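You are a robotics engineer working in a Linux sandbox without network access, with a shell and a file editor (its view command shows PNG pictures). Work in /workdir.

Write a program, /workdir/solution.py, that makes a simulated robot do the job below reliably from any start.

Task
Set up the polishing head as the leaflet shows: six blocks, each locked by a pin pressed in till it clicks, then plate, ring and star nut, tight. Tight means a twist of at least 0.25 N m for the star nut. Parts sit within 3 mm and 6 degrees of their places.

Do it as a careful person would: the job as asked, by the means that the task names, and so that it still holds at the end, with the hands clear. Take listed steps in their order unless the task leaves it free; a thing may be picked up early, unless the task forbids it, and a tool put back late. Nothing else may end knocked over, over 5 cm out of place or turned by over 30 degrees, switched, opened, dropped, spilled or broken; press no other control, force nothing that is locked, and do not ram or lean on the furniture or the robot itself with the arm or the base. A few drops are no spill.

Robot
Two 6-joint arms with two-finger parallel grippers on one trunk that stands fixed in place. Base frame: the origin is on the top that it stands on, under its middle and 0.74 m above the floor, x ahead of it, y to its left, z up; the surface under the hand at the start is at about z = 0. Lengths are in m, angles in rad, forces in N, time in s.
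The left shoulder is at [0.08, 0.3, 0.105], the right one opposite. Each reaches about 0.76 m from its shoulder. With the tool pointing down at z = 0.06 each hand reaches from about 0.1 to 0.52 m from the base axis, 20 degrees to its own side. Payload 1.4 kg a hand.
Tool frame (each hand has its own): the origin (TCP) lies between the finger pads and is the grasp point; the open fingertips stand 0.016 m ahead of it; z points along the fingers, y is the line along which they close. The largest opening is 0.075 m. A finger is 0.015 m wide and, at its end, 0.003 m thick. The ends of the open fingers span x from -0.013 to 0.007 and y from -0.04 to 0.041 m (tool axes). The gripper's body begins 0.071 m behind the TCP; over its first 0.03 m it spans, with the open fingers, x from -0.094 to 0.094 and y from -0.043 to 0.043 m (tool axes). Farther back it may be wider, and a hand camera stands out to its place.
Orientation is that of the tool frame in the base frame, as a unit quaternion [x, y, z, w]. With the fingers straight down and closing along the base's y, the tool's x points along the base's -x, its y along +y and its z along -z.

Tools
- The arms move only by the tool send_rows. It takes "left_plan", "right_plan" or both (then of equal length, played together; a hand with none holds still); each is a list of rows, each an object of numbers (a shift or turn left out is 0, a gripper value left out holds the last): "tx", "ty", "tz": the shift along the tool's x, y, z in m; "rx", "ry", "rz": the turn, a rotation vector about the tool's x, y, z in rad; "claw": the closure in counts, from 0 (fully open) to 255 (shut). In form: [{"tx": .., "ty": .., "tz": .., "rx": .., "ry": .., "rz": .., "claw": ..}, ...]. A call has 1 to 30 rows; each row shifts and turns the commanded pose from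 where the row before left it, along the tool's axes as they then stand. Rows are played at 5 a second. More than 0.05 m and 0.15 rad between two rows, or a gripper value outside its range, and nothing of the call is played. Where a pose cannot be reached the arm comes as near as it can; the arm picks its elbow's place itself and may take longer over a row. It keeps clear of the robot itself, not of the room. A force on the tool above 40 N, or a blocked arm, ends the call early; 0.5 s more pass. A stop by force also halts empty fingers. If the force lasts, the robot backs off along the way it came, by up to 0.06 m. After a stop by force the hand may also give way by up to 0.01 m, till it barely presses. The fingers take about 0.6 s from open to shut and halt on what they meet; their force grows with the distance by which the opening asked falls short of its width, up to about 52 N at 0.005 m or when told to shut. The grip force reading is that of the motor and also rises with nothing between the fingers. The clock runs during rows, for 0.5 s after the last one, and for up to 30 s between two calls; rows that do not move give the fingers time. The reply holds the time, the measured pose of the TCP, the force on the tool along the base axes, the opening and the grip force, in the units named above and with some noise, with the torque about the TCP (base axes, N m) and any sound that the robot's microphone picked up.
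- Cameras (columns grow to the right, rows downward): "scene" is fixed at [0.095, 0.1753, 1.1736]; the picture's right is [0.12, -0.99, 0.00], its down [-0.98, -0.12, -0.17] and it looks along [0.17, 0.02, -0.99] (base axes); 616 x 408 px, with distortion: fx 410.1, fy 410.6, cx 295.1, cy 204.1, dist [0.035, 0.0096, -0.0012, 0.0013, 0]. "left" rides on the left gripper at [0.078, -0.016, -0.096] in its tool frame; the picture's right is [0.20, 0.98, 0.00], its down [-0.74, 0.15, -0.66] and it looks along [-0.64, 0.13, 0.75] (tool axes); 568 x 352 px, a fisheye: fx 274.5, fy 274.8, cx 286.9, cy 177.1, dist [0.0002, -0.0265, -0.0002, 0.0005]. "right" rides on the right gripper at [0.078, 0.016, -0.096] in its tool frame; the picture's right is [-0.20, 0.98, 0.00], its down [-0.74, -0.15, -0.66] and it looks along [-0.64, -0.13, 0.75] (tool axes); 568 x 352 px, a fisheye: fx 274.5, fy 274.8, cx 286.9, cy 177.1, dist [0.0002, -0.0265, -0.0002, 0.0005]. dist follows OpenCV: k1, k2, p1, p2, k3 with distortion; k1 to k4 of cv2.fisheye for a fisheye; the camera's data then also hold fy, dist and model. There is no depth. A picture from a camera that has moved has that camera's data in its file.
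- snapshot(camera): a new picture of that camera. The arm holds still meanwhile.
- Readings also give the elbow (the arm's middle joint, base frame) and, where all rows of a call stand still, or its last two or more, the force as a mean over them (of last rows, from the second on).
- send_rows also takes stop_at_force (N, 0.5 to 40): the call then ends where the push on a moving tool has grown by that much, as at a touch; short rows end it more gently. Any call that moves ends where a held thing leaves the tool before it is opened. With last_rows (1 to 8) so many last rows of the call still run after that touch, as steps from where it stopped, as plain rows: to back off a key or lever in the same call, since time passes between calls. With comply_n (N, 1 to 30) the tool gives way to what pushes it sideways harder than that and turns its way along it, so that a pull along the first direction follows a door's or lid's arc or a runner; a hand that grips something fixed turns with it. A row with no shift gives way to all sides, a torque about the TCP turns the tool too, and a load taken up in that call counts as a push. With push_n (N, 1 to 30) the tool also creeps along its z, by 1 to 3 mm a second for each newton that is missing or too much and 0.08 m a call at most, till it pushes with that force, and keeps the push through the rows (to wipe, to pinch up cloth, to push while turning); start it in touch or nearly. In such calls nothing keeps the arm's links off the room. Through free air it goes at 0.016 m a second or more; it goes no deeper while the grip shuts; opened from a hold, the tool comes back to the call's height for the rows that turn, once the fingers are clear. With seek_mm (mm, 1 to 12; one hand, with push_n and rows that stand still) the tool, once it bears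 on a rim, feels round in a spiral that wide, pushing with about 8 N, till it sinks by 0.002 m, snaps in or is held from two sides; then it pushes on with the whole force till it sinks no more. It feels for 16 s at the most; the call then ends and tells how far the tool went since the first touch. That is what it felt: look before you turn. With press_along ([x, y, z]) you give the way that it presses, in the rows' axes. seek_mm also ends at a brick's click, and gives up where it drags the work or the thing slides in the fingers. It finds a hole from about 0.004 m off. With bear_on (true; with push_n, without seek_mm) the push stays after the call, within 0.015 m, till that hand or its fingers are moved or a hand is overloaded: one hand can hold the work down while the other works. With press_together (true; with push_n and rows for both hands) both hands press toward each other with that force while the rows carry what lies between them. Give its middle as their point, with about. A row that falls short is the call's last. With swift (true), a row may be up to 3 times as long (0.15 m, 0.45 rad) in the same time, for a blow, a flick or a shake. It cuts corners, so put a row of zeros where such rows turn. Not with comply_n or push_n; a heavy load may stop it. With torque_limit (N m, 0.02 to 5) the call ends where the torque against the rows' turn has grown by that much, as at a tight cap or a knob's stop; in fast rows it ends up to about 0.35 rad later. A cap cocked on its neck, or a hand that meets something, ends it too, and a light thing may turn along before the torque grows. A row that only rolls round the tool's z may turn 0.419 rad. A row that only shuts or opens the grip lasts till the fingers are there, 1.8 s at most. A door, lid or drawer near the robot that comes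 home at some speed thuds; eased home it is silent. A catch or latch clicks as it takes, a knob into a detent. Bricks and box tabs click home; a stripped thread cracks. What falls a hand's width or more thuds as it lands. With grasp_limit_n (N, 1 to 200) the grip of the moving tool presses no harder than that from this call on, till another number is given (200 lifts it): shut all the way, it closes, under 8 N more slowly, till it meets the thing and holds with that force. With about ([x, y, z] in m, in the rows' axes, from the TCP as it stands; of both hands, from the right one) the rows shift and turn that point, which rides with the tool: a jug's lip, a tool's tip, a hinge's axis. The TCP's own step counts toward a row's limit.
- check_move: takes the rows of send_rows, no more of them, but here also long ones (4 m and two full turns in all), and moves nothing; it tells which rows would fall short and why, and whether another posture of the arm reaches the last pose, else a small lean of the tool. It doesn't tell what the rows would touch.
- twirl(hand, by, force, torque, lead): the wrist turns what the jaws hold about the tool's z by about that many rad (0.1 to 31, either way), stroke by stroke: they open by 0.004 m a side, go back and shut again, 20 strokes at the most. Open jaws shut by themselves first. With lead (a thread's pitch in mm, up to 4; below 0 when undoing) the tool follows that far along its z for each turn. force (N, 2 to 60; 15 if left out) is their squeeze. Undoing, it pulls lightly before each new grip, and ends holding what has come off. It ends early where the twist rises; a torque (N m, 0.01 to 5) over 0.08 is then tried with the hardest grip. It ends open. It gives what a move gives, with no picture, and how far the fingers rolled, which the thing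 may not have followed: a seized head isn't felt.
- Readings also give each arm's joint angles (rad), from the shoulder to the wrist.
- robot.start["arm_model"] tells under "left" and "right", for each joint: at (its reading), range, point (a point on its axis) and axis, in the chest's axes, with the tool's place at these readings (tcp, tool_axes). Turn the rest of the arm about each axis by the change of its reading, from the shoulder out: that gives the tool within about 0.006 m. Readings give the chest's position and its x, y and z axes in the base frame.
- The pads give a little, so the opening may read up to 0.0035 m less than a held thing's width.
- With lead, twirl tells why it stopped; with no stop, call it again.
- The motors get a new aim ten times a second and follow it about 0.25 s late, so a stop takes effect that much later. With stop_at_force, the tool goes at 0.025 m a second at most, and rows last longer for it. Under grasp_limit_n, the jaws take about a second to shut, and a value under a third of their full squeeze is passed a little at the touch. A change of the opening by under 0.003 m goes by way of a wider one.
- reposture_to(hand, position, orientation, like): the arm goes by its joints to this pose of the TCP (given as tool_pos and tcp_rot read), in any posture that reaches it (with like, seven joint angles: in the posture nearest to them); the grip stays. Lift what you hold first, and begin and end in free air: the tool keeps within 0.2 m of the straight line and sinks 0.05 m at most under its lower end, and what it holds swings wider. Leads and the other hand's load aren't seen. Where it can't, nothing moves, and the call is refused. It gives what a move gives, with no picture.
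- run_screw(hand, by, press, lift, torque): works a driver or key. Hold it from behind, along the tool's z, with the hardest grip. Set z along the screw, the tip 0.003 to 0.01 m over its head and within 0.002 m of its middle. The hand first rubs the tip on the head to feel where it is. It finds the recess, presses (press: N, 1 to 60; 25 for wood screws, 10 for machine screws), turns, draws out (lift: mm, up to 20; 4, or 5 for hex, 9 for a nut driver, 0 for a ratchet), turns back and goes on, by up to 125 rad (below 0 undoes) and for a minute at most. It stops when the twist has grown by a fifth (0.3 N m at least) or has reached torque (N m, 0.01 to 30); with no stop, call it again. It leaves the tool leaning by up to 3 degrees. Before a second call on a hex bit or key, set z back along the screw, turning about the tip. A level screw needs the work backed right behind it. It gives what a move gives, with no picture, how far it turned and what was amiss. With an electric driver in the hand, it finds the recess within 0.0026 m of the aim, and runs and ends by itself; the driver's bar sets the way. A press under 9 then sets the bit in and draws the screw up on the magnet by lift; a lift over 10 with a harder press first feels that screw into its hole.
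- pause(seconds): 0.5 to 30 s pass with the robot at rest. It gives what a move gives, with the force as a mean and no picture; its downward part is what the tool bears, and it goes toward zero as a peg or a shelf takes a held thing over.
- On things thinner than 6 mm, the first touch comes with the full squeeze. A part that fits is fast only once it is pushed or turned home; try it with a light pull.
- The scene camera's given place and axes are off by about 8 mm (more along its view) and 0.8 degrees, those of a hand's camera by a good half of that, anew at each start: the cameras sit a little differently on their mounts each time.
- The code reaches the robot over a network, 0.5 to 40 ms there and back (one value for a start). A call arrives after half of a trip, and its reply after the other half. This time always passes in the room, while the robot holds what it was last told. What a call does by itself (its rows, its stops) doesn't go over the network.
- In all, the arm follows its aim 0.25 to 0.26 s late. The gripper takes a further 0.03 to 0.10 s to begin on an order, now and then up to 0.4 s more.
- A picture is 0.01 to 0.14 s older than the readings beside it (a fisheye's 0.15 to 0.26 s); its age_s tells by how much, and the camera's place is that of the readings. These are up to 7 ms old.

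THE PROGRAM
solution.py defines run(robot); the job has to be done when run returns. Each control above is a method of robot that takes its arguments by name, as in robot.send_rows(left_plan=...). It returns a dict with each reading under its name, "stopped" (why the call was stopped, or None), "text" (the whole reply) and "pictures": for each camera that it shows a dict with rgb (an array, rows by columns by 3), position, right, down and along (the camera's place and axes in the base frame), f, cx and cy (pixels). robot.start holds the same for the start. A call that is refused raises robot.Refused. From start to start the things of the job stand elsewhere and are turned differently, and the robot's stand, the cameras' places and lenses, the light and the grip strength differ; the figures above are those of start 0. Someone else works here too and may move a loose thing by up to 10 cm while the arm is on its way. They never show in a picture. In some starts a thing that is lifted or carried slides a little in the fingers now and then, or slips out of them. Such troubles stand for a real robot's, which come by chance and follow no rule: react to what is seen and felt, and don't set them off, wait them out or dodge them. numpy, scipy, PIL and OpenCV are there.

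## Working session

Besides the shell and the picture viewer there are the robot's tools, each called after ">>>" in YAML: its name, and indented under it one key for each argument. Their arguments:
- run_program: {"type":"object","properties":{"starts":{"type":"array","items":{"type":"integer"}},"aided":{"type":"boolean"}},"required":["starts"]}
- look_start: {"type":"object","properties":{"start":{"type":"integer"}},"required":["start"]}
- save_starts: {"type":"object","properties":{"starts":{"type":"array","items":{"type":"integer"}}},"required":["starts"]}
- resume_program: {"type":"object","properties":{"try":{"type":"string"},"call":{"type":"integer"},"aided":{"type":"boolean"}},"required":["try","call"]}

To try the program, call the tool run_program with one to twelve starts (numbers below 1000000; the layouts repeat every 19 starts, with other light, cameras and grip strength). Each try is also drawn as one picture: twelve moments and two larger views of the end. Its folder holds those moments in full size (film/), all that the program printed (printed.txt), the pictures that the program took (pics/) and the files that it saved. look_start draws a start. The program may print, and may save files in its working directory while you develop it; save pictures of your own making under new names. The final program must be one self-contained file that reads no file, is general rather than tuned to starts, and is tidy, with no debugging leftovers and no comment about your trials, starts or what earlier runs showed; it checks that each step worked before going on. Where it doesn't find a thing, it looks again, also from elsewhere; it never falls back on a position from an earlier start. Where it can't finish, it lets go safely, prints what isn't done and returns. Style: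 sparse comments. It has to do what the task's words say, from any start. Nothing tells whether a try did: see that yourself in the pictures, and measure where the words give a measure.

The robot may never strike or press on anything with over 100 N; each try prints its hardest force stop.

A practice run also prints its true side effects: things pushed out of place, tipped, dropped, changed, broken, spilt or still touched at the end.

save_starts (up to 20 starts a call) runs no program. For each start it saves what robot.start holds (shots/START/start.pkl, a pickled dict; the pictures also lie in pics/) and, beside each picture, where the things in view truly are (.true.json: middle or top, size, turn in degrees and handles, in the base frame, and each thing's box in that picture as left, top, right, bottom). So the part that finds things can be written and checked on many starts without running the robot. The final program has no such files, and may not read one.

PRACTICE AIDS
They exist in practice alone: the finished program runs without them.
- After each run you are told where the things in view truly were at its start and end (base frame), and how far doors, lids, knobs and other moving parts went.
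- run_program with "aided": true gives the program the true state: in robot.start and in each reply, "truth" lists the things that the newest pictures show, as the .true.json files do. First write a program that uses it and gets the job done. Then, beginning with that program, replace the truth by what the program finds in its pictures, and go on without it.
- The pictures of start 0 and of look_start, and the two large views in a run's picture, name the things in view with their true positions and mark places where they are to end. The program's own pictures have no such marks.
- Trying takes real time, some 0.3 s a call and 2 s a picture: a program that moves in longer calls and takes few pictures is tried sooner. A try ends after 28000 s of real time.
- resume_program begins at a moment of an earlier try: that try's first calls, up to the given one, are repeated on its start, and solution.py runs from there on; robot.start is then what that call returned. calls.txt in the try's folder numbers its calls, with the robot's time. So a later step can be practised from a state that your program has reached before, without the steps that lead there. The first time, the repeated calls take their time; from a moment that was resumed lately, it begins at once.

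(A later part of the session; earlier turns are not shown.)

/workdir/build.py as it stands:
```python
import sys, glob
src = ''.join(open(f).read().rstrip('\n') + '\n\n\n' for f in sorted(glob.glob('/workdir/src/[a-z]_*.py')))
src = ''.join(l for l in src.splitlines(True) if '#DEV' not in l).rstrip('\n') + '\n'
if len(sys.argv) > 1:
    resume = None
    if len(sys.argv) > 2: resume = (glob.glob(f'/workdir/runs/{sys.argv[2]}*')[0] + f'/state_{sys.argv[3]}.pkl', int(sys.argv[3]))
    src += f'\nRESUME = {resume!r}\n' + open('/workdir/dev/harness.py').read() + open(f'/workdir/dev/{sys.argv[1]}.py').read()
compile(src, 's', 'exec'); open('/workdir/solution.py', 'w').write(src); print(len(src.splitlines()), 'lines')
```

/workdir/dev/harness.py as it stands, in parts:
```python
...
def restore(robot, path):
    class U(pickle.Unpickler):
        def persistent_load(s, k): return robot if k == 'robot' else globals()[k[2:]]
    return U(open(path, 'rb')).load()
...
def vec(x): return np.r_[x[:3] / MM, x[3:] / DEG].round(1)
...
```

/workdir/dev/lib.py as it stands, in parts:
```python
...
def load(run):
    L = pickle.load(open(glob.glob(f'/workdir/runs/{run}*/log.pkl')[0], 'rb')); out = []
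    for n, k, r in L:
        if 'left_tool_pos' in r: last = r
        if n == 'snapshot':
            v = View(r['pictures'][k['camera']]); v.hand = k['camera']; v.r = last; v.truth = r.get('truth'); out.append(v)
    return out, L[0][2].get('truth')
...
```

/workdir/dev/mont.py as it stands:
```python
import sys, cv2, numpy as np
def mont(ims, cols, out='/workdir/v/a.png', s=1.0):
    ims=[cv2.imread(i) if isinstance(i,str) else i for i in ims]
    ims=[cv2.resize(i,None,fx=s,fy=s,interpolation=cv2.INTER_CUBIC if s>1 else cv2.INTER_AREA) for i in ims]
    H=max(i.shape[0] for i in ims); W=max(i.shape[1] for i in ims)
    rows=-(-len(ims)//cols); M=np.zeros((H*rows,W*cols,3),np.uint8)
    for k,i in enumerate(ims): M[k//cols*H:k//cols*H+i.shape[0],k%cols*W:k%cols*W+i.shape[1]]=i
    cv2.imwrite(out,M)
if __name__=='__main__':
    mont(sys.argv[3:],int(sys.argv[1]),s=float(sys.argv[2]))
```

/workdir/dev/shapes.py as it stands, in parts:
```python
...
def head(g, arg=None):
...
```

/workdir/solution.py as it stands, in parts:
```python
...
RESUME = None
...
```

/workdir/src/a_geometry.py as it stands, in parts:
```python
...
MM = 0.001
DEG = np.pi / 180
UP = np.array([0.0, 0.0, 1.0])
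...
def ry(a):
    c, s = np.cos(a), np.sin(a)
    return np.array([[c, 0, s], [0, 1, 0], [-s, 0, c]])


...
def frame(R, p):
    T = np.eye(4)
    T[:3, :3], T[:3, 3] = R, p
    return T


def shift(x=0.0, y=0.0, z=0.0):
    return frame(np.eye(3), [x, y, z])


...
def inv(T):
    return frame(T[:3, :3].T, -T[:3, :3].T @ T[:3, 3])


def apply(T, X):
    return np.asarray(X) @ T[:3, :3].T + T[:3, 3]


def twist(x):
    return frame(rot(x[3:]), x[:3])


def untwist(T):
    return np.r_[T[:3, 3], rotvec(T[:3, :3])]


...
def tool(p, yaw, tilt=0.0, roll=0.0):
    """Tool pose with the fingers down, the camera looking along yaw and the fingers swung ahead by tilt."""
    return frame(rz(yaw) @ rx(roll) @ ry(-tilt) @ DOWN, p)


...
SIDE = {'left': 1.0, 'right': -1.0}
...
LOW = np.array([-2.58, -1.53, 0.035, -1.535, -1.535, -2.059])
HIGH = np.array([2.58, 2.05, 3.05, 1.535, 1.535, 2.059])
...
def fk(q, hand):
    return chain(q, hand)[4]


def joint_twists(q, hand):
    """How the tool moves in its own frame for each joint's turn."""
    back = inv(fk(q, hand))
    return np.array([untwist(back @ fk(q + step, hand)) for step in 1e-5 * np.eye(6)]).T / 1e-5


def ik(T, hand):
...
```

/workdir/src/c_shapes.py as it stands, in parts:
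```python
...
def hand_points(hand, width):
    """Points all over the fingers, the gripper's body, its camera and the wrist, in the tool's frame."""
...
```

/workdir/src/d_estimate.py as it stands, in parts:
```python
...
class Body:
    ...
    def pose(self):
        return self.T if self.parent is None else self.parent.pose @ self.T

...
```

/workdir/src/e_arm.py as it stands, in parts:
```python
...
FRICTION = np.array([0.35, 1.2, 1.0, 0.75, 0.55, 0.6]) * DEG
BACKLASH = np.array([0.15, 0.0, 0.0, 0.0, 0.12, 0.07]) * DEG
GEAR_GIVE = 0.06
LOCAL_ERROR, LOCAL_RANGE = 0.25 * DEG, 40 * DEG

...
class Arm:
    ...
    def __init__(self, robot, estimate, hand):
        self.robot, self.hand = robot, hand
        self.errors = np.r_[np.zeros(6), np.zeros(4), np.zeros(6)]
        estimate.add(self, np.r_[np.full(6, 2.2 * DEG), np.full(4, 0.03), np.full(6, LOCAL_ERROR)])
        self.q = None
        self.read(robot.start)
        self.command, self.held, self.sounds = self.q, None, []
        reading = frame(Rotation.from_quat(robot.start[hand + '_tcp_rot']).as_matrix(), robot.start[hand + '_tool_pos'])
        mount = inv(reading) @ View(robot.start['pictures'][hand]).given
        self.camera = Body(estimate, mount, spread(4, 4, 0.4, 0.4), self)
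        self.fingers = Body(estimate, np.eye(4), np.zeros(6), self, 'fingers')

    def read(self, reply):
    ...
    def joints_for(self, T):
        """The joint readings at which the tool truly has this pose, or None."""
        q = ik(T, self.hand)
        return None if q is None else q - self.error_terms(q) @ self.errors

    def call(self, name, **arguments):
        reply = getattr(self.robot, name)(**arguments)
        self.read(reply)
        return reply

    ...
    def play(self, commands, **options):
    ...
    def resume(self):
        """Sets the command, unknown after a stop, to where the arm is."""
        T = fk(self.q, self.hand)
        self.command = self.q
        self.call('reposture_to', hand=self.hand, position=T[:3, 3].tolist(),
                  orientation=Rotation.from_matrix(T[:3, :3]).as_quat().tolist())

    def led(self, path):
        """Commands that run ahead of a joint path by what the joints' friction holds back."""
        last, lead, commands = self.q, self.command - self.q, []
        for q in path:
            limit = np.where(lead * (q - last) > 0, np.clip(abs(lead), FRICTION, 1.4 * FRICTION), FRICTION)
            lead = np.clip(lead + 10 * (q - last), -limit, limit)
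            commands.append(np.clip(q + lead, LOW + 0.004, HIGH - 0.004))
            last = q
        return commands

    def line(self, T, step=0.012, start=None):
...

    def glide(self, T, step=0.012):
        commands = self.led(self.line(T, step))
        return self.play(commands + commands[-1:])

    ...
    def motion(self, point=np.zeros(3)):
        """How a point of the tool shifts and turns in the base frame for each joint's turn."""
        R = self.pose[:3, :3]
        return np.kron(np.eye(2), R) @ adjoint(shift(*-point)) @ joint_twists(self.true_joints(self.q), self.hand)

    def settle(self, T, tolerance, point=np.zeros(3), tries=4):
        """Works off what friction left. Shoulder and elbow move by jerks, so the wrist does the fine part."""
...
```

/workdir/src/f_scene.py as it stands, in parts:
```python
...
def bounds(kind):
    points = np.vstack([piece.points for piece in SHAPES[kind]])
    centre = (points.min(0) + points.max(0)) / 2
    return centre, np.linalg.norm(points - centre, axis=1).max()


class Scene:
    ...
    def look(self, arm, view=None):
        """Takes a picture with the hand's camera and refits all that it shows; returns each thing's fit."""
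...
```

```bash
cd /workdir/dev; head -40 ../runs/009_start0/printed.txt | cut -c1-200; python3 - <<'E'
import pickle,re
for o in pickle.load(open('../runs/009_start0/bounds.pkl','rb')):
    m=re.findall(r'row (\d): ([^;]*); short by ([\d.]+) m and ([\d.]+)',o[-1])
    print(o[:-1], [(a,b[-12:],round((.02 if o[0]=='base' else -.05)+float(c),3),d) for a,b,c,d in m] or o[-1][:80])
E
python3 mont.py 2 0.75 ../runs/009_start0/fit_01{04,07,12,29}.jpg
```

```text
  check every row is in reach
  travel miss [ -5.4 -11.9   0.3  -2.6   1.5  -0.1] q [58.21 28.88 49.79 86.92 -0.01 -0.  ] lag [ 0.1   1.2  -1.25  0.8  -0.54  0.6 ]
  [5] look right 0.9s he0:0.96/0 pl7:1.00/1 bl1:1.00/0 bl4:1.00/0 bl2:0.88/0
[-0.21  0.09  0.9  -0.33 -0.06 -1.17] [ 0.02 -0.09  0.09  0.  ]
  check every row is in reach
  travel miss [-0.7  1.6  3.3  0.6 -0.1  0.5] q [59.19 24.41 67.72 78.72  7.09 39.48] lag [ 0.3  -1.33  0.5  -0.57  0.73  0.89]
  [8] look right 0.5s he0:0.94/1 bl1:0.96/0 bl5:0.88/1 bl2:0.93/0
[-0.15 -0.04  0.98 -0.14 -0.17 -1.4 ] [-0.02 -0.08  0.61 -0.31]
  check every row is in reach
  travel miss [ 2.1  0.8  0.7  0.2 -0.3 -0.5] q [ 55.58  29.51  60.1   85.43  -3.28 -35.81] lag [-0.32  1.28 -1.32  0.61 -0.59 -0.88]
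  [11] look right 0.8s he0:0.97/1 pi12:1.00/0 pi13:1.00/0 pi14:0.96/0 pl7:1.00/1 bl1:0.97/0 ri8:0.45/0! nu15:0.93/0 bl4:0.93/0 bl5:0.91/0 bl6:0.89/1
[ 0.11 -0.21  1.13 -0.32 -0.25 -2.09] [-0.   -0.24 -0.36 -0.38]
  check every row is in reach
  travel miss [-0.6  0.6  0.5  0.  -0.1 -0.2] q [-57.7   -0.69  86.29  82.28   0.39   2.52] lag [-0.28 -1.3   1.04 -0.56  0.42  0.49]
  check every row is in reach
  travel miss [ 1.4 -0.8 -0.6 -0.1 -0.3  0.1] q [-30.08   7.28  78.5   83.08   0.13  -0.17] lag [-0.22 -1.1   1.04  0.3   0.42 -0.43]
  [18] look left 0.8s he0:0.95/0 bl4:0.98/1 pi12:0.87/1 bl6:1.00/1 pl7:1.00/0
[-0.04 -0.97  0.88 -0.8  -0.86  2.12] [-0.04 -0.05  0.17 -0.  ]
  check every row is in reach
  travel miss [ 1.6 -0.3  0.2 -0.  -0.3  0. ] q [-28.59   6.02  91.79  74.31   8.09  36.33] lag [ 0.25 -1.01  0.76 -0.87  0.5   0.46]
  [21] look left 0.6s he0:0.95/1 bl1:1.00/1 bl4:1.00/0 pl7:1.00/1 bl5:0.98/1 bl6:1.00/0 bl3:1.00/1
[ 0.03 -1.03  0.86 -0.81 -1.02  2.  ] [-0.12 -0.28  0.26 -0.36]
  check every row is in reach
  travel miss [ 0.3 -1.6  1.8 -0.4 -0.4 -0.5] q [-33.12  10.77  87.2   79.01  -2.39 -38.62] lag [-0.36  0.96 -1.09  0.6  -0.56 -0.75]
  [24] look left 0.4s he0:0.96/1 pi9:1.00/0 pi12:0.83/0! pl7:1.00/0
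[ 0.23 -0.98  0.88 -0.94 -1.17  1.89] [ 0.14 -0.22 -0.5  -0.19]
head [338.1 140.7  31.7   0.    0.2 -85.1]
CHECKPOINT 101  t=35.1
plan 0.1941732776262842 [ 0.26  0.34 -0.  ] 4 namespace(T=array([[ 0.98, -0.  , -0.17,  0.  ],
       [-0.  , -1.  ,  0.  , -0.  ],
       [-0.17,  0.  , -0.98,  0.05],
       [ 0.  ,  0.  ,  0.  ,  1.  ]]), width=0.04, cost=0.0064)
  check every row is in reach
  travel miss [ 2.2  1.2 -2.1 -0.2  0.1 -0. ] q [ 10.89 -15.01 120.72  65.37  -0.79 -14.61] lag [ 0.4  -0.01  0.91 -1.15  0.24  0.17]
  [104] look left 0.6s he0:0.97/3 bl1:1.00/3 bl2:1.00/1 bl5:0.99/1 bl4:1.00/1 bl3:1.00/1 bl6:1.00/0 pl7:1.00/1
miss [ 0.3  0.4  0.6  0.1 -0.6 -0.1]
miss [ 0.3  0.4  0.6  0.1 -0.6 -0.1]
miss [ 2.5 -0.3  0.8 -0.1 -0.9 -0.1]
  [107] look left 0.3s he0:0.92/1 bl1:1.00/2 bl2:0.79/0 bl5:0.98/0 bl4:0.93/0 bl3:0.96/0
miss [ 3.2  0.4  1.4  0.1 -0.9  0. ]
('base', 0.03, -30, -110) [('4', "robot's body", 0.141, '0.0')]
('base', 0.03, -30, -75) [('4', "robot's body", 0.106, '0.0')]
('base', 0.03, -30, -40) [('4', "robot's body", 0.107, '0.0')]
('base', 0.03, -30, 40) [('4', "robot's body", 0.068, '0.0')]
('base', 0.03, -30, 75) [('4', "robot's body", 0.107, '0.0')]
('base', 0.03, -30, 110) [('4', "robot's body", 0.139, '0.0')]
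('base', 0.03, -15, -110) [('4', "robot's body", 0.138, '0.0')]
('base', 0.03, -15, -75) [('4', "robot's body", 0.121, '0.0')]
('base', 0.03, -15, -40) [('4', "robot's body", 0.128, '0.0')]
('base', 0.03, -15, 0) [('4', "robot's body", 0.129, '0.0')]
('base', 0.03, -15, 40) [('4', "robot's body", 0.075, '0.0')]
('base', 0.03, -15, 75) [('4', "robot's body", 0.119, '0.0')]
('base', 0.03, -15, 110) [('4', "robot's body", 0.141, '0.0')]
('base', 0.03, 0, -110) [('4', "robot's body", 0.142, '0.0')]
('base', 0.03, 0, -75) [('4', "robot's body", 0.129, '0.0')]
('base', 0.03, 0, -40) [('4', "robot's body", 0.134, '0.0')]
('base', 0.03, 0, 0) [('4', "robot's body", 0.161, '0.0')]
('base', 0.03, 0, 40) [('4', "robot's body", 0.096, '0.0')]
('base', 0.03, 0, 75) [('4', "robot's body", 0.13, '0.0')]
('base', 0.03, 0, 110) [('4', "robot's body", 0.142, '0.0')]
('base', 0.03, 15, -110) [('4', "robot's body", 0.141, '0.0')]
('base', 0.03, 15, -75) [('4', "robot's body", 0.134, '0.0')]
('base', 0.03, 15, -40) [('4', "robot's body", 0.145, '0.0')]
('base', 0.03, 15, 0) [('4', "robot's body", 0.194, '0.0')]
('base', 0.03, 15, 40) [('4', "robot's body", 0.118, '0.0')]
('base', 0.03, 15, 75) [('4', "robot's body", 0.136, '0.0')]
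('base', 0.03, 15, 110) [('4', "robot's body", 0.141, '0.0')]
('base', 0.03, 30, -75) [('4', "robot's body", 0.135, '0.0')]
('base', 0.03, 30, -40) [('4', "robot's body", 0.125, '0.0')]
('base', 0.03, 30, 0) [('4', "robot's body", 0.207, '0.0')]
('base', 0.03, 30, 40) [('4', "robot's body", 0.128, '0.0')]
('base', 0.03, 30, 75) [('4', "robot's body", 0.136, '0.0')]
('base', 0.13, -30, -110) [('4', 'he shoulder)', 0.129, '0.0')]
('base', 0.13, -30, 110) [('4', 'he shoulder)', 0.131, '0.0')]
('base', 0.13, -15, -110) [('4', 'he shoulder)', 0.118, '0.0')]
('base', 0.13, -15, -75) [('4', 'he shoulder)', 0.111, '0.0')]
('base', 0.13, -15, 75) [('4', 'he shoulder)', 0.115, '0.0')]
('base', 0.13, -15, 110) [('4', 'he shoulder)', 0.121, '0.0')]
('base', 0.13, 0, -110) [('4', 'he shoulder)', 0.12, '0.0')]
('base', 0.13, 0, -75) [('4', "robot's body", 0.106, '0.0')]
('base', 0.13, 0, -40) [('4', "robot's body", 0.093, '0.0')]
('base', 0.13, 0, 0) [('4', 'he shoulder)', 0.071, '0.0')]
('base', 0.13, 0, 40) [('4', "robot's body", 0.092, '0.0')]
('base', 0.13, 0, 75) [('4', "robot's body", 0.109, '0.0')]
('base', 0.13, 0, 110) [('4', 'he shoulder)', 0.122, '0.0')]
('base', 0.13, 15, -110) [('4', 'he shoulder)', 0.159, '0.0')]
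('base', 0.13, 15, -75) [('4', "robot's body", 0.109, '0.0')]
('base', 0.13, 15, -40) [('4', "robot's body", 0.087, '0.0')]
('base', 0.13, 15, 0) [('4', "robot's body", 0.087, '0.0')]
('base', 0.13, 15, 40) [('4', "robot's body", 0.085, '0.0')]
('base', 0.13, 15, 75) [('4', "robot's body", 0.109, '0.0')]
('base', 0.13, 15, 110) [('4', 'he shoulder)', 0.165, '0.0')]
('base', 0.13, 30, -75) [('4', 'he shoulder)', 0.133, '0.0')]
('base', 0.13, 30, -40) [('4', 'he shoulder)', 0.085, '0.0')]
('base', 0.13, 30, 0) [('4', "robot's body", 0.147, '0.0')]
('base', 0.13, 30, 40) [('4', 'he shoulder)', 0.087, '0.0')]
('base', 0.13, 30, 75) [('4', 'he shoulder)', 0.135, '0.0')]
('pole', 0.03, -170, 0) [('4', "robot's body", 0.112, '0.0')]
('pole', 0.03, -170, 45) [('4', "robot's body", 0.095, '0.0')]
('pole', 0.03, -135, 0) [('4', "robot's body", 0.113, '0.0')]
('pole', 0.03, -135, 45) [('4', "robot's body", 0.052, '0.0')]
('pole', 0.03, -90, 0) [('4', "robot's body", 0.101, '0.0')]
('pole', 0.03, -90, 45) [('4', "robot's body", 0.09, '0.0')]
('pole', 0.03, -45, 0) [('4', "robot's body", 0.072, '0.0')]
('pole', 0.03, -45, 45) [('4', "robot's body", 0.062, '0.0')]
('pole', 0.03, 0, 0) [('4', "robot's body", 0.061, '0.0')]
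('pole', 0.03, 0, 45) [('4', "robot's body", 0.053, '0.0')]
('pole', 0.13, -170, 0) [('4', "robot's body", 0.07, '0.0')]
('pole', 0.13, -170, 45) [('4', "robot's body", 0.052, '0.0')]
('pole', 0.13, -135, 0) [('4', "robot's body", 0.062, '0.0')]
('pole', 0.13, -135, 45) [('4', "robot's body", 0.012, '0.0')]
('pole', 0.13, -90, 0) [('4', "robot's body", 0.054, '0.0')]
('pole', 0.13, -90, 45) [('4', "robot's body", 0.049, '0.0')]
('pole', 0.13, -45, 0) [('4', "robot's body", 0.024, '0.0')]
('pole', 0.13, -45, 45) [('4', "robot's body", 0.003, '0.0')]
('pole', 0.13, 0, 0) [('4', "robot's body", 0.009, '0.0')]
('pole', 0.13, 0, 45) [('4', "robot's body", -0.003, '0.0')]
```

View /workdir/v/a.png

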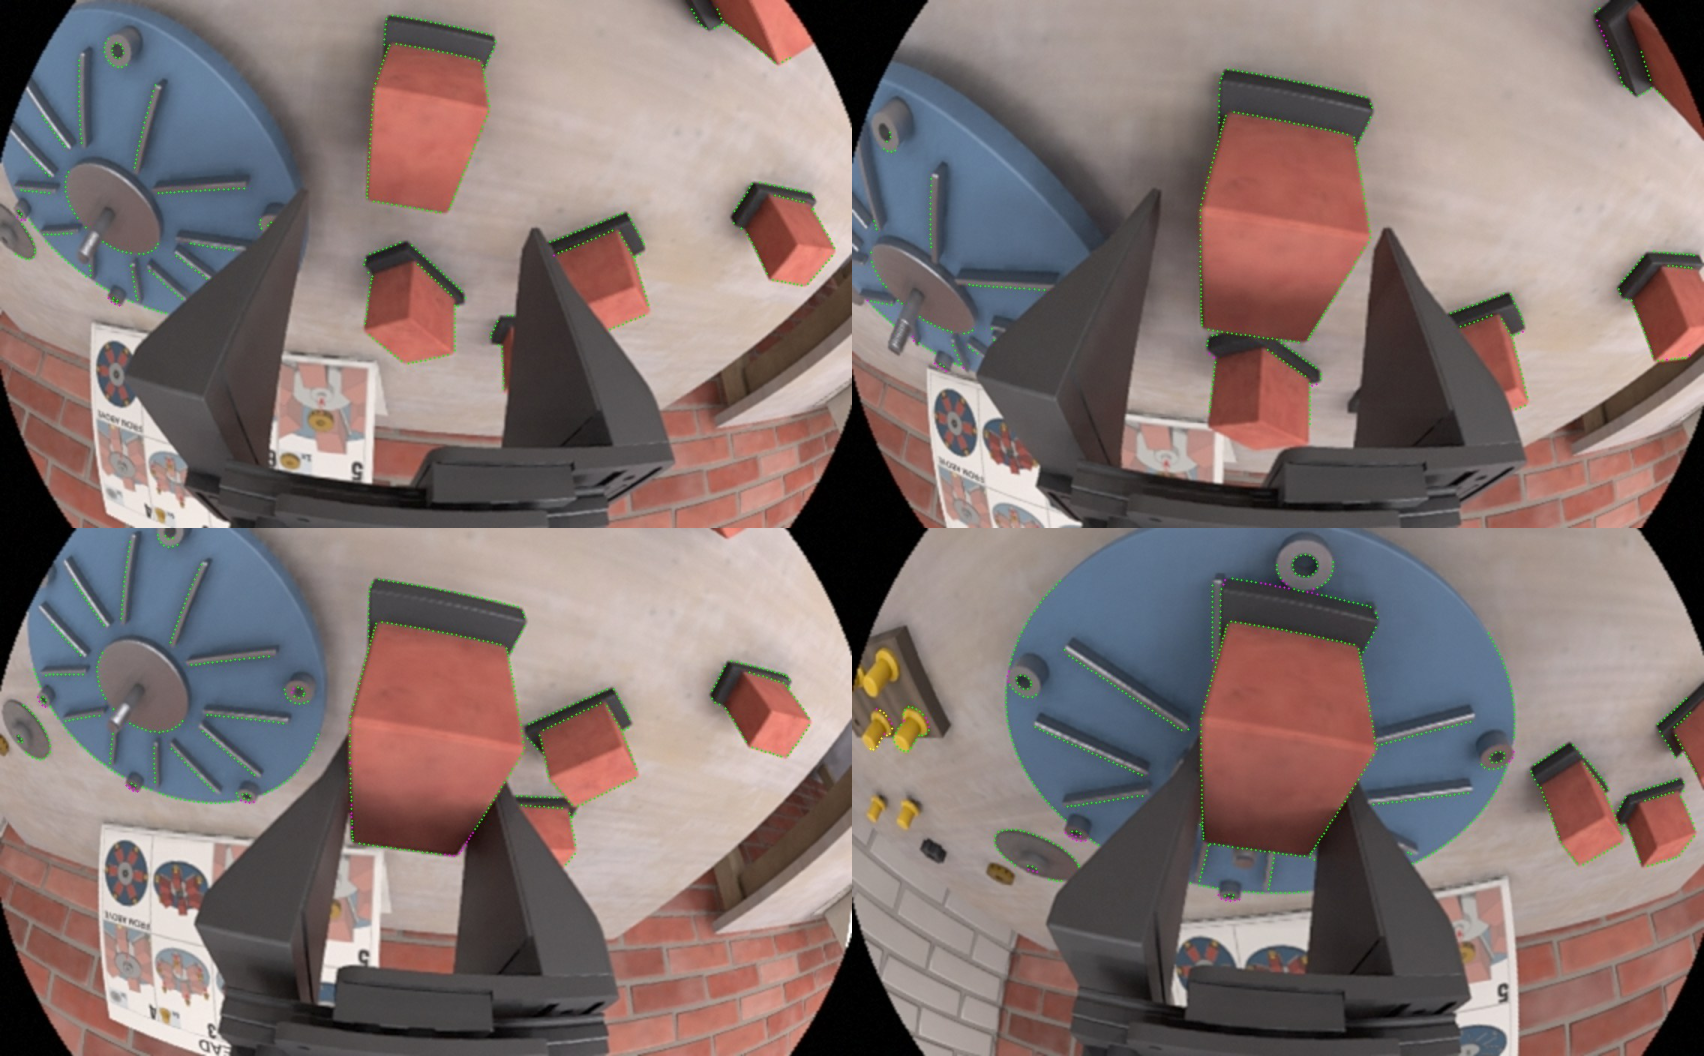

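```bash
cd /workdir/dev; cat > t.py <<'E'
from lib import *
import re
for o in pickle.load(open('../runs/009_start0/bounds.pkl','rb')):
    a,b,c,d=re.findall(r'row (\d): ([^;]*); short by ([\d.]+) m and ([\d.]+)',o[-1])[0]
    if o[0]=='base':
        T=tool([.08+float(c),.3,o[1]],o[3]*DEG,o[2]*DEG); X=apply(T,hand_points('left',.075))-[.06,.3,0]
    else:
        T=tool([-.05+float(c),-.02 if o[3]==0 else .08,o[1]],o[2]*DEG,.2); X=apply(T,hand_points('left',.075))
    r=np.hypot(X[:,0],X[:,1]); q=ik(T,'left')
    s=[round(r[X[:,2]<z].min()*1000) if (X[:,2]<z).any() else 999 for z in (.06,.1,.14,.2,.5)]
    if o[0]=='pole' or o[3] in (0,-40,40,110,-75): print(o[:-1], b[-5:], s, None if q is None else (q/DEG).round().astype(int))
E
python3 t.py
```

```text
('base', 0.03, -30, -75)  body [62, 62, 62, 62, 62] [-40  -2 143  65  16 -31]
('base', 0.03, -30, -40)  body [75, 75, 60, 52, 52] [-21   6 134  68   9 -16]
('base', 0.03, -30, 40)  body [39, 39, 39, 39, 39] [ 26  -1 142  68  -7  12]
('base', 0.03, -30, 110)  body [74, 65, 65, 65, 65] [ 49 -13 150  59 -26  57]
('base', 0.03, -15, -75)  body [73, 66, 66, 66, 66] [-30 -15 144  62  11 -44]
('base', 0.03, -15, -40)  body [98, 98, 55, 55, 55] [-16  -5 137  62   6 -23]
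('base', 0.03, -15, 0)  body [124, 124, 56, 56, 56] [  0  -2 134  63   0   0]
('base', 0.03, -15, 40)  body [48, 48, 47, 47, 47] [ 21 -18 146  66  -5  18]
('base', 0.03, -15, 110)  body [80, 69, 69, 69, 69] [ 36 -25 150  59 -14  74]
('base', 0.03, 0, -75)  body [78, 63, 63, 63, 63] [-17 -26 146  60   0 -58]
('base', 0.03, 0, -40)  body [103, 99, 54, 54, 54] [-10 -19 143  57   0 -30]
('base', 0.03, 0, 0)  body [159, 153, 65, 65, 65] [  0 -11 136  54   0   0]
('base', 0.03, 0, 40)  body [68, 68, 61, 61, 61] [ 12 -30 148  62   0  28]
('base', 0.03, 0, 110)  body [87, 72, 72, 72, 72] [ 18 -30 148  61   0  92]
('base', 0.03, 15, -75)  body [79, 63, 63, 63, 63] [  0 -31 148  60 -14 -75]
('base', 0.03, 15, -40)  body [105, 60, 60, 60, 60] [  0 -31 148  52 -10 -39]
('base', 0.03, 15, 0)  body [184, 78, 68, 68, 68] [  0 -19 141  42   0   0]
('base', 0.03, 15, 40)  body [80, 69, 64, 64, 50] [  0 -39 151  57  10  39]
('base', 0.03, 15, 110)  body [90, 76, 73, 73, 73] [  0 -26 145  66  14 111]
('base', 0.03, 30, -75)  body [76, 63, 63, 63, 63] [ 19 -29 148  64 -30 -95]
('base', 0.03, 30, -40)  body [50, 47, 47, 46, 45] [ 18 -49 155  56 -25 -54]
('base', 0.03, 30, 0)  body [85, 59, 59, 59, 59] [  0 -31 151  30   0   0]
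('base', 0.03, 30, 40)  body [80, 62, 55, 49, 47] [-17 -48 155  55  25  53]
('base', 0.13, -30, 110) lder) [999, 999, 74, 57, 57] [ 52 -23 133  88 -25  54]
('base', 0.13, -15, -75) lder) [999, 999, 68, 57, 57] [-32 -23 126  88  10 -42]
('base', 0.13, -15, 110) lder) [999, 999, 70, 49, 49] [ 41 -32 131  87 -14  68]
('base', 0.13, 0, -75)  body [999, 999, 62, 41, 41] [-20 -33 127  86   0 -55]
('base', 0.13, 0, -40)  body [999, 999, 67, 65, 27] [-13 -32 126  86   0 -27]
('base', 0.13, 0, 0) lder) [999, 999, 74, 63, 1] [  0 -35 128  88   0   0]
('base', 0.13, 0, 40)  body [999, 999, 66, 64, 58] [ 13 -32 126  86   0  27]
('base', 0.13, 0, 110) lder) [999, 999, 75, 52, 52] [ 21 -35 128  88   0  89]
('base', 0.13, 15, -75)  body [999, 999, 65, 38, 38] [  0 -38 127  86 -14 -75]
('base', 0.13, 15, -40)  body [999, 999, 60, 26, 21] [  0 -45 130  84 -10 -39]
('base', 0.13, 15, 0)  body [999, 999, 88, 3, 2] [  0 -46 130  81   0   0]
('base', 0.13, 15, 40)  body [999, 999, 58, 42, 19] [  0 -45 130  84  10  39]
('base', 0.13, 15, 110) lder) [999, 999, 120, 100, 96] [  0 -22 120  87  14 111]
('base', 0.13, 30, -75) lder) [999, 999, 86, 61, 61] [ 20 -31 126  88 -30 -95]
('base', 0.13, 30, -40) lder) [999, 999, 54, 22, 12] [ 30 -52 132  88 -28 -67]
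('base', 0.13, 30, 0)  body [999, 999, 141, 2, 2] [  0 -48 134  64   0   0]
('base', 0.13, 30, 40) lder) [999, 999, 56, 24, 14] [-29 -52 132  88  28  66]
('pole', 0.03, -170, 0)  body [73, 47, 28, 28, 28] [-83  15 109  56 -11 -87]
('pole', 0.03, -170, 45)  body [76, 48, 33, 33, 33] [-84  -7 132  54 -11 -86]
('pole', 0.03, -135, 0)  body [58, 41, 36, 36, 36] [-82  14 110  49  -9 -52]
('pole', 0.03, -135, 45)  body [63, 39, 15, 15, 15] [-94  -8 133  46  -8 -41]
('pole', 0.03, -90, 0)  body [48, 33, 33, 33, 33] [-83  13 111  45  -1  -7]
('pole', 0.03, -90, 45)  body [64, 42, 34, 34, 34] [-83  -8 133  43  -1  -7]
('pole', 0.03, -45, 0)  body [53, 10, 10, 10, 10] [-87  13 111  47   8  41]
('pole', 0.03, -45, 45)  body [51, 36, 36, 36, 36] [-88  -8 133  47   8  42]
('pole', 0.03, 0, 0)  body [53, 23, 23, 23, 23] [-88  14 110  56  11  88]
('pole', 0.03, 0, 45)  body [49, 37, 37, 37, 37] [-89  -8 133  55  11  89]
('pole', 0.13, -170, 0)  body [999, 999, 45, 10, 3] [-90  10  91  77 -11 -80]
('pole', 0.13, -170, 45)  body [999, 999, 53, 17, 12] [-95 -12 113  76 -11 -75]
('pole', 0.13, -135, 0)  body [999, 999, 20, 2, 2] [-91  10  92  70  -8 -44]
('pole', 0.13, -135, 45)  body [999, 999, 45, 8, 4] [-104  -11  112   69   -6  -31]
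('pole', 0.13, -90, 0)  body [999, 999, 16, 7, 7] [-91   9  92  67   0   1]
('pole', 0.13, -90, 45)  body [999, 999, 60, 21, 4] [-93 -12 114  67   1   3]
('pole', 0.13, -45, 0)  body [999, 999, 42, 11, 4] [-95  10  91  71   9  49]
('pole', 0.13, -45, 45)  body [999, 999, 38, 6, 1] [-102  -10  112   72   10   57]
('pole', 0.13, 0, 0)  body [999, 999, 18, 7, 5] [-97  11  90  80  11  97]
('pole', 0.13, 0, 45)  body [999, 999, 37, 15, 15] [-104   -9  111   81   11  104]
```

```bash
cd /workdir; cat > dev/x2.py <<'E'
def main(robot):
    sc, t, slot = restore(robot, RESUME[0]); L = t.parent
    def rel(tag=''): print(tag, 'rel', vec(untwist(inv(sc.head.pose @ slot) @ t.pose)), 'lag', (L.command - L.q) / DEG, 'F', L.force)
    def at(h): return sc.head.pose @ slot @ shift(0, 0, h * MM) @ inv(t.T)
    rel()
    for h in (12, 10, 8, 6, 4):
        L.glide(at(h)); rel(h)
    # decaying circle with the command held below
    base = L.led([L.joints_for(at(0))])[0]
    for rep in range(3):
        M = np.linalg.inv(L.motion(t.T[:3, 3])); W = np.linalg.pinv(L.motion(t.T[:3, 3])[:2, 3:5])
        cmds = []
        for k in range(28):
            r = 9 * MM * (1 - k / 34); a = k * 2 * np.pi / 7
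            q = base.copy(); q[3:5] = L.joints_for(at(4))[3:5] + W @ [r * np.cos(a), r * np.sin(a)]; q[5] = L.joints_for(at(4))[5] + 1.5 * DEG * np.sin(k * 2 * np.pi / 4.5) * (1 - k / 34); cmds.append(q)
        q = base.copy(); q[3:] = L.joints_for(at(4))[3:]
        L.play(cmds + [q, q]); rel('wiggle'); sc.look(L); rel('seen')
        if (inv(sc.head.pose @ slot) @ t.pose)[2, 3] < 5 * MM: break
    for h in (-3, -6, -10):
        L.glide(at(h)); rel(h)
    sc.look(L); rel('seen')
E
python3 build.py x2 009 129
```

```text
986 lines
```

>>> resume_program:
  try: "runs/009_start0"
  call: 129

```text
start 0: the program ran to its end; ended at 102 s after 15 calls; force stops 0; side effects: ph block0 is still touched; picture: runs/010_start0/film.png
truly, at the start (base frame, m): polishing head middle [0.336, 0.141, 0.04], turned -85.0 degrees; abrasive block middle [0.255, 0.341, 0.029], turned 178.0 degrees; abrasive block middle [0.133, 0.468, 0.029], turned 149.0 degrees; abrasive block middle [0.264, 0.606, 0.029], turned 96.0 degrees; abrasive block middle [0.408, 0.356, 0.029], turned 40.0 degrees; abrasive block middle [0.347, 0.472, 0.029], turned -40.0 degrees; abrasive block middle [0.462, 0.475, 0.029], turned 94.0 degrees; clamp plate middle [0.438, -0.139, 0.008], turned -13.0 degrees; water ring middle [0.468, -0.241, 0.006], turned -103.0 degrees; lock pin middle [0.179, -0.07, 0.021], turned -109.0 degrees; lock pin middle [0.161, -0.121, 0.021], turned -109.0 degrees; lock pin middle [0.292, -0.329, 0.017], turned -169.0 degrees; lock pin middle [0.23, -0.088, 0.021], turned -109.0 degrees; lock pin middle [0.212, -0.139, 0.021], turned -109.0 degrees; lock pin middle [0.315, -0.252, 0.017], turned 117.0 degrees; star nut middle [0.403,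 -0.335, 0.008], turned -25.0 degrees
truly, at the end (base frame, m): polishing head middle [0.336, 0.141, 0.04], turned -85.0 degrees; abrasive block middle [0.261, 0.177, 0.07], turned 155.0 degrees; abrasive block middle [0.133, 0.468, 0.029], turned 149.0 degrees; abrasive block middle [0.264, 0.606, 0.029], turned 96.0 degrees; abrasive block middle [0.408, 0.356, 0.029], turned 40.0 degrees; abrasive block middle [0.347, 0.472, 0.029], turned -40.0 degrees; abrasive block middle [0.462, 0.475, 0.029], turned 94.0 degrees; clamp plate middle [0.438, -0.139, 0.008], turned -13.0 degrees; water ring middle [0.468, -0.241, 0.006], turned -103.0 degrees; lock pin middle [0.179, -0.07, 0.021], turned -109.0 degrees; lock pin middle [0.161, -0.121, 0.021], turned -109.0 degrees; lock pin middle [0.292, -0.329, 0.017], turned -169.0 degrees; lock pin middle [0.23, -0.088, 0.021], turned -109.0 degrees; lock pin middle [0.212, -0.139, 0.021], turned -109.0 degrees; lock pin middle [0.315, -0.252, 0.017], turned 117.0 degrees; star nut middle [0.403, -0.335, 0.008], turned -25.0 degrees
 rel [ 1.7 -0.5 14.1 -0.1 -0.3 -0.4] lag [ 0.12 -1.   -0.12 -1.08  0.6  -0.44] F [ 0.7 -1.  -2.7]
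12 rel [ 1.9 -1.2 12.  -0.3 -0.2 -0.1] lag [-0.23  0.7   0.78 -1.22 -0.5   0.66] F [1.5 0.7 3.8]
10 rel [ 2.  -1.  11.8 -0.3 -0.3 -0.2] lag [ 0.24  1.3   1.19 -1.68 -0.59  0.72] F [0.5 0.5 6.2]
8 rel [ 1.1 -0.8 11.8 -0.3 -0.1 -0.2] lag [-0.17  1.41  1.78 -1.98 -0.63  0.78] F [1.2 0.7 6.5]
6 rel [ 0.4  0.2 10.7 -0.3 -0.1 -0.3] lag [ 0.47  1.47  2.22 -2.1  -0.73  0.73] F [ 0.8  0.7 11.1]
4 rel [ 0.  -0.9 10.9 -0.3  0.  -0.1] lag [ 0.36  1.6   2.62 -2.51 -0.82  0.22] F [ 0.1 -0.2 13.8]
wiggle rel [-0.6 -0.1 10.9 -0.5  0.4 -0.2] lag [ 0.06  2.06  3.17 -1.24 -0.44 -0.06] F [ 2.9 -1.3 15.7]
  [136] look left 0.4s he0:0.91/3 bl1:0.86/3 bl4:1.00/1 pi12:0.93/0 bl5:1.00/1 pi13:1.00/0! bl6:1.00/1 pl7:1.00/1
seen rel [ 0.8 -1.1  9.8 -0.8 -0.5 -0.1] lag [ 0.06  2.06  3.17 -1.24 -0.44 -0.06] F [ 2.9 -1.3 15.7]
wiggle rel [ 0.9 -1.1 10.2 -0.8 -0.4 -0.1] lag [ 0.06  2.18  3.17 -1.79 -0.65 -0.1 ] F [ 1.1 -0.2 17.5]
  [138] look left 0.4s he0:0.92/2 bl1:0.89/2 bl4:1.00/1 pi12:0.82/0 bl5:0.97/0 pi13:0.92/0! bl6:1.00/1 pl7:0.97/0
seen rel [ 1.3 -1.3  9.9 -0.9 -1.3 -0.2] lag [ 0.06  2.18  3.17 -1.79 -0.65 -0.1 ] F [ 1.1 -0.2 17.5]
wiggle rel [ 1.3 -1.4  9.6 -0.9 -1.2 -0.1] lag [ 0.06  2.18  3.12 -2.38 -0.67 -0.09] F [ 0.3  0.8 17.1]
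  [140] look left 0.4s he0:0.93/1 bl1:0.93/1 bl4:1.00/1 pi12:0.93/0 bl5:0.94/0 pi13:0.92/0! bl6:1.00/0 pl7:0.97/0
seen rel [ 1.4 -1.3  9.7 -0.9 -1.8 -0.1] lag [ 0.06  2.18  3.12 -2.38 -0.67 -0.09] F [ 0.3  0.8 17.1]
-3 rel [-1.4 -1.4 10.4 -0.4  1.7  0.1] lag [ 0.36  0.73  2.51 -2.58 -1.14 -0.23] F [ 1.3 -1.5 11.4]
-6 rel [-1.3 -1.1 10.2 -0.5  1.6  0. ] lag [ 0.43  3.05  3.11 -3.31 -1.23 -0.44] F [-4.2  1.1 18.4]
-10 rel [-0.7 -1.2  8.6 -0.5  1.1 -0. ] lag [ 0.43  3.26  3.88 -4.26 -1.23 -0.56] F [-2.7  1.  21.2]
  [144] look left 0.5s he0:0.92/2 bl1:0.57/2! bl4:0.99/0 pi12:0.96/0 bl5:0.97/0 pi13:1.00/0! bl6:0.98/0 pl7:1.00/1
seen rel [-1.4 -1.2 10.  -0.5  1.5 -0.1] lag [ 0.43  3.26  3.88 -4.26 -1.23 -0.56] F [-2.7  1.  21.2]
END calls 144 sim 101.8 real 37 waiting 35
```

```bash
cd /workdir; cat > dev/x3.py <<'E'
def main(robot):
    sc, t, slot = restore(robot, RESUME[0]); L = t.parent
    def rel(tag=''): print(tag, robot.t, 'rel', vec(untwist(inv(sc.head.pose @ slot) @ t.pose)), 'lag', (L.command - L.q) / DEG, 'F', L.force)
    def at(h): return sc.head.pose @ slot @ shift(0, 0, h * MM) @ inv(t.T)
    rel()
    L.call('send_rows', left_plan=[{}] * 5, push_n=8, seek_mm=5, press_along=(-L.pose[2, :3]).tolist()); L.command = L.q
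    rel('seek'); sc.look(L); rel('seen')
E
python3 build.py x3 009 129
```

```text
972 lines
```

>>> resume_program:
  try: "runs/009_start0"
  call: 129

```text
start 0: the program ran to its end; ended at 91 s after 2 calls; force stops 0; side effects: ph block0 is still touched; picture: runs/011_start0/film.png
truly, at the start (base frame, m): polishing head middle [0.336, 0.141, 0.04], turned -85.0 degrees; abrasive block middle [0.255, 0.341, 0.029], turned 178.0 degrees; abrasive block middle [0.133, 0.468, 0.029], turned 149.0 degrees; abrasive block middle [0.264, 0.606, 0.029], turned 96.0 degrees; abrasive block middle [0.408, 0.356, 0.029], turned 40.0 degrees; abrasive block middle [0.347, 0.472, 0.029], turned -40.0 degrees; abrasive block middle [0.462, 0.475, 0.029], turned 94.0 degrees; clamp plate middle [0.438, -0.139, 0.008], turned -13.0 degrees; water ring middle [0.468, -0.241, 0.006], turned -103.0 degrees; lock pin middle [0.179, -0.07, 0.021], turned -109.0 degrees; lock pin middle [0.161, -0.121, 0.021], turned -109.0 degrees; lock pin middle [0.292, -0.329, 0.017], turned -169.0 degrees; lock pin middle [0.23, -0.088, 0.021], turned -109.0 degrees; lock pin middle [0.212, -0.139, 0.021], turned -109.0 degrees; lock pin middle [0.315, -0.252, 0.017], turned 117.0 degrees; star nut middle [0.403, -0.335, 0.008], turned -25.0 degrees
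truly, at the end (base frame, m): polishing head middle [0.336, 0.141, 0.04], turned -85.0 degrees; abrasive block middle [0.263, 0.177, 0.068], turned 154.0 degrees; abrasive block middle [0.133, 0.468, 0.029], turned 149.0 degrees; abrasive block middle [0.264, 0.606, 0.029], turned 96.0 degrees; abrasive block middle [0.408, 0.356, 0.029], turned 40.0 degrees; abrasive block middle [0.347, 0.472, 0.029], turned -40.0 degrees; abrasive block middle [0.462, 0.475, 0.029], turned 94.0 degrees; clamp plate middle [0.438, -0.139, 0.008], turned -13.0 degrees; water ring middle [0.468, -0.241, 0.006], turned -103.0 degrees; lock pin middle [0.179, -0.07, 0.021], turned -109.0 degrees; lock pin middle [0.161, -0.121, 0.021], turned -109.0 degrees; lock pin middle [0.292, -0.329, 0.017], turned -169.0 degrees; lock pin middle [0.23, -0.088, 0.021], turned -109.0 degrees; lock pin middle [0.212, -0.139, 0.021], turned -109.0 degrees; lock pin middle [0.315, -0.252, 0.017], turned 117.0 degrees; star nut middle [0.403, -0.335, 0.008], turned -25.0 degrees
 72.7 rel [ 1.7 -0.5 14.1 -0.1 -0.3 -0.4] lag [ 0.12 -1.   -0.12 -1.08  0.6  -0.44] F [ 0.7 -1.  -2.7]
  [130] send_rows: the left tool went since the first touch: [0.0001, 0.0004, -0.0012]
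seek 90.6 rel [-3.9 -1.5  8.7 -2.6  3.8 -0.5] lag [0. 0. 0. 0. 0. 0.] F [-0.21 -0.93  7.31]
  [131] look left 0.4s he0:0.92/2 bl1:0.53/3! bl4:1.00/1 pi12:0.93/0 bl5:0.97/0 bl6:1.00/0 pl7:0.98/1
seen 90.6 rel [-3.9 -3.5  8.3 -2.7  3.8 -0.3] lag [0. 0. 0. 0. 0. 0.] F [-0.21 -0.93  7.31]
END calls 131 sim 90.6 real 26 waiting 26
```

```bash
cd /workdir/dev; cat > t.py <<'E'
from lib import *
L=pickle.load(open('../runs/009_start0/log.pkl','rb'))+pickle.load(open('../runs/010_start0/log.pkl','rb'))[1:]
cmd={}; D=[]
for n,k,r in L:
    if n=='reposture_to': cmd[k['hand']]=frame(Rotation.from_quat(k['orientation']).as_matrix(),k['position'])
    if n=='send_rows':
        for h in SIDE:
            for row in k.get(h+'_plan',[]): cmd[h]=cmd[h]@twist(np.array([row.get(x,0) for x in ('tx','ty','tz','rx','ry','rz')],float))
            if h+'_plan' in k:
                a,s=r[h+'_joint angles'],SIDE[h]; q=np.array([-s*a[0],a[1],a[3],a[4],s*(a[5]-np.pi/2),s*a[6]])
                R=fk(q,h)[:3,:3]; J=np.kron(np.eye(2),R)@joint_twists(q,h)
                D.append((J,ik(cmd[h],h)-q,np.r_[r.get(h+'_mean force',r[h+'_ft_force']),r[h+'_torque']]))
X=np.array([d[1] for d in D]); Y=np.array([d[0].T@d[2] for d in D])
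for j in range(6): p=np.polyfit(X[:,j],Y[:,j],1); print(j,p,np.std(Y[:,j]-np.polyval(p,X[:,j])),np.std(Y[:,j]))
def pred(x,J,lag):
    A=J.T; return -np.linalg.solve(A.T@A+np.diag([x[6]**2]*3+[x[7]**2]*3),A.T@(x[:6]*lag))
def res(x): return np.concatenate([(pred(x,J,l)-w)/([.5]*3+[.05]*3) for J,l,w in D])
o=least_squares(res,[80,80,80,20,10,10,.02,.1],loss='soft_l1'); print(o.x, o.fun.reshape(-1,6).std(0)*([.5]*3+[.05]*3))
for J,l,w in D[-14:]: print(l/DEG,w,pred(o.x,J,l))
E
python3 t.py
```

```text
0 [-26.009   0.043] 0.15053591120123183 0.1902891949099107
1 [-44.007  -0.439] 1.0449001303348153 1.4722713752202286
2 [-76.078   0.208] 0.45604103029770987 1.7865554369220153
3 [ 6.359 -0.004] 0.7126409492981532 0.7229435756608048
4 [-7.281 -0.009] 0.1352739174122246 0.1527346776043284
5 [-5.242 -0.   ] 0.07217416294651632 0.08478854379918152
[ 48.839  54.835 101.477  14.398  24.413  32.198   0.     44.807] [1.422 1.16  2.165 0.085 0.095 0.044]
[ 0.112 -0.996 -0.125 -0.925  0.431 -0.626] [ 3.   -2.3  -1.5   0.01  0.04 -0.03] [ 0.025 -0.905 -2.692  0.     0.     0.   ]
[ 0.279 -0.996 -0.125  0.342  0.591 -0.677] [ 0.6  -1.6  -3.   -0.07 -0.03  0.04] [ 0.477 -1.794 -3.258  0.     0.     0.   ]
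[ 0.12  -0.996 -0.125 -1.08   0.602 -0.437] [ 0.7  -1.   -2.7   0.01  0.08  0.  ] [-0.145 -0.928 -2.626  0.     0.     0.   ]
[-0.227  0.697  0.779 -1.218 -0.501  0.664] [ 1.5   0.7   3.8   0.16  0.22 -0.03] [ 0.53   0.962  4.493  0.     0.    -0.   ]
[ 0.242  1.301  1.187 -1.685 -0.592  0.725] [ 0.5   0.5   6.2   0.12  0.29 -0.06] [-0.206  0.193  7.447  0.     0.    -0.   ]
[-0.172  1.409  1.777 -1.979 -0.633  0.785] [ 1.2   0.7   6.5   0.11  0.34 -0.08] [ 1.164  0.546  9.343  0.     0.    -0.   ]
[ 0.47   1.47   2.219 -2.103 -0.729  0.729] [ 0.8   0.7  11.1   0.12  0.19 -0.08] [ 1.113 -1.121 10.66   0.     0.    -0.   ]
[ 0.361  1.603  2.616 -2.514 -0.823  0.216] [ 0.1  -0.2  13.8   0.2   0.11 -0.06] [ 1.588 -1.195 12.19   0.     0.    -0.   ]
[ 0.056  2.061  3.173 -1.235 -0.436 -0.058] [ 2.9  -1.3  15.7   0.17  0.27 -0.05] [ 2.99  -1.72  14.272  0.     0.001  0.   ]
[ 0.056  2.175  3.173 -1.789 -0.646 -0.104] [ 1.1  -0.2  17.5   0.15  0.11  0.  ] [ 2.582 -1.299 14.855  0.     0.001  0.   ]
[ 0.056  2.175  3.115 -2.376 -0.667 -0.09 ] [ 0.3   0.8  17.1   0.18  0.15  0.  ] [ 2.126 -1.007 14.966  0.     0.001  0.   ]
[ 0.356  0.729  2.505 -2.581 -1.145 -0.229] [ 1.3  -1.5  11.4   0.21  0.24 -0.01] [ 1.912 -1.208  9.545  0.001  0.001 -0.   ]
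[ 0.431  3.05   3.114 -3.309 -1.231 -0.441] [-4.2   1.1  18.4   0.24  0.04  0.05] [-0.638  0.012 17.963  0.     0.     0.   ]
[ 0.432  3.261  3.88  -4.264 -1.23  -0.562] [-2.7   1.   21.2   0.24  0.06  0.09] [-0.009 -0.44  20.911  0.001  0.001  0.   ]
```

```bash
cd /workdir; python3 - <<'E'
s=open('src/e_arm.py').read()
s=s.replace("GEAR_GIVE = 0.06\n","STIFFNESS = np.array([80.0, 80.0, 80.0, 10.0, 10.0, 10.0])\nGEAR_GIVE = 0.06\n")
s=s.replace("self.command, self.held, self.sounds = self.q, None, []","self.command, self.bearing, self.held, self.sounds = self.q, np.zeros(6), None, []")
s=s.replace('''    def led(self, path):
        """Commands that run ahead of a joint path by what the joints' friction holds back."""
        last, lead, commands = self.q, self.command - self.q, []
        for q in path:
            limit = np.where(lead * (q - last) > 0, np.clip(abs(lead), FRICTION, 1.4 * FRICTION), FRICTION)
            lead = np.clip(lead + 10 * (q - last), -limit, limit)
            commands.append(np.clip(q + lead, LOW + 0.004, HIGH - 0.004))
            last = q
        return commands
''','''    def led(self, path, bearing=np.zeros(6)):
        """Commands that run ahead of a joint path by what friction holds back, and by `bearing` to exert a force."""
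        last, lead, commands = self.q, self.command - self.q - self.bearing, []
        for q, extra in zip(path, np.linspace(self.bearing, bearing, len(path) + 1)[1:]):
            limit = np.where(lead * (q - last) >= 0, np.clip(abs(lead), FRICTION, 1.4 * FRICTION), FRICTION)
            lead = np.clip(lead + 10 * (q - last), -limit, limit)
            commands.append(np.clip(q + lead + extra, LOW + 0.004, HIGH - 0.004))
            last = q
        self.bearing = bearing
        return commands

    def bear(self, force, point):
        """The lead of the command at which a point of the tool exerts this force."""
        return self.motion(point)[:3].T @ force / STIFFNESS
''')
s=s.replace('''    def glide(self, T, step=0.012):
        commands = self.led(self.line(T, step))
''','''    def glide(self, T, step=0.012, bearing=np.zeros(6)):
        commands = self.led(self.line(T, step), bearing)
''')
s=s.replace("        self.command = self.q\n        self.call('reposture_to'","        self.command, self.bearing = self.q, np.zeros(6)\n        self.call('reposture_to'")
open('src/e_arm.py','w').write(s)
E
cat > dev/x4.py <<'E'
def main(robot):
    sc, t, slot = restore(robot, RESUME[0]); L = t.parent; L.bearing = np.zeros(6)
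    toe = np.array([-38 * MM, 0, 0])
    def rel(tag=''): print(tag, robot.t, 'toe', vec(untwist(inv(sc.head.pose @ slot @ shift(*toe)) @ t.pose @ shift(*toe))), 'lag', (L.command - L.q) / DEG, 'F', L.force)
    def at(s, h, th, y=0): return sc.head.pose @ slot @ shift(s * MM, y * MM, h * MM) @ frame(ry(-th * DEG), toe) @ shift(*-toe) @ inv(t.T)
    p = apply(t.T, toe); out = (sc.head.pose @ slot)[:3, 0]
    for y in (0, 1.2, -1.2):
        L.glide(at(12, 25, 6)); L.glide(at(12, 13, 12, y)); rel('hover'); sc.look(L); rel('seen')
        L.settle(at(12, 12, 12, y), np.array([.7, .7, 1.5, 17, 17, 17]) * MM, p); rel('settled')
        L.glide(at(12, 2.5, 12, y), .004); rel('down')
        L.glide(at(0, 2.5, 12, y), .004, L.bear(-1.0 * out, p)); rel('in')
        L.glide(at(-.7, .5, 6, y), .003, L.bear(-1.0 * out, p)); rel('half')
        L.glide(at(-.7, 0, 0, y), .003, L.bear(-.5 * out, p) + L.bear(-3 * UP, t.T[:3, 3])); rel('flat')
        sc.look(L); rel('seen')
        L.glide(L.pose, .003, L.bear(-8 * UP, t.T[:3, 3])); rel('press')
        L.glide(shift(0, 0, .02) @ L.pose, .004); rel('up')
E
python3 build.py x4 009 115
```

```text
987 lines
```

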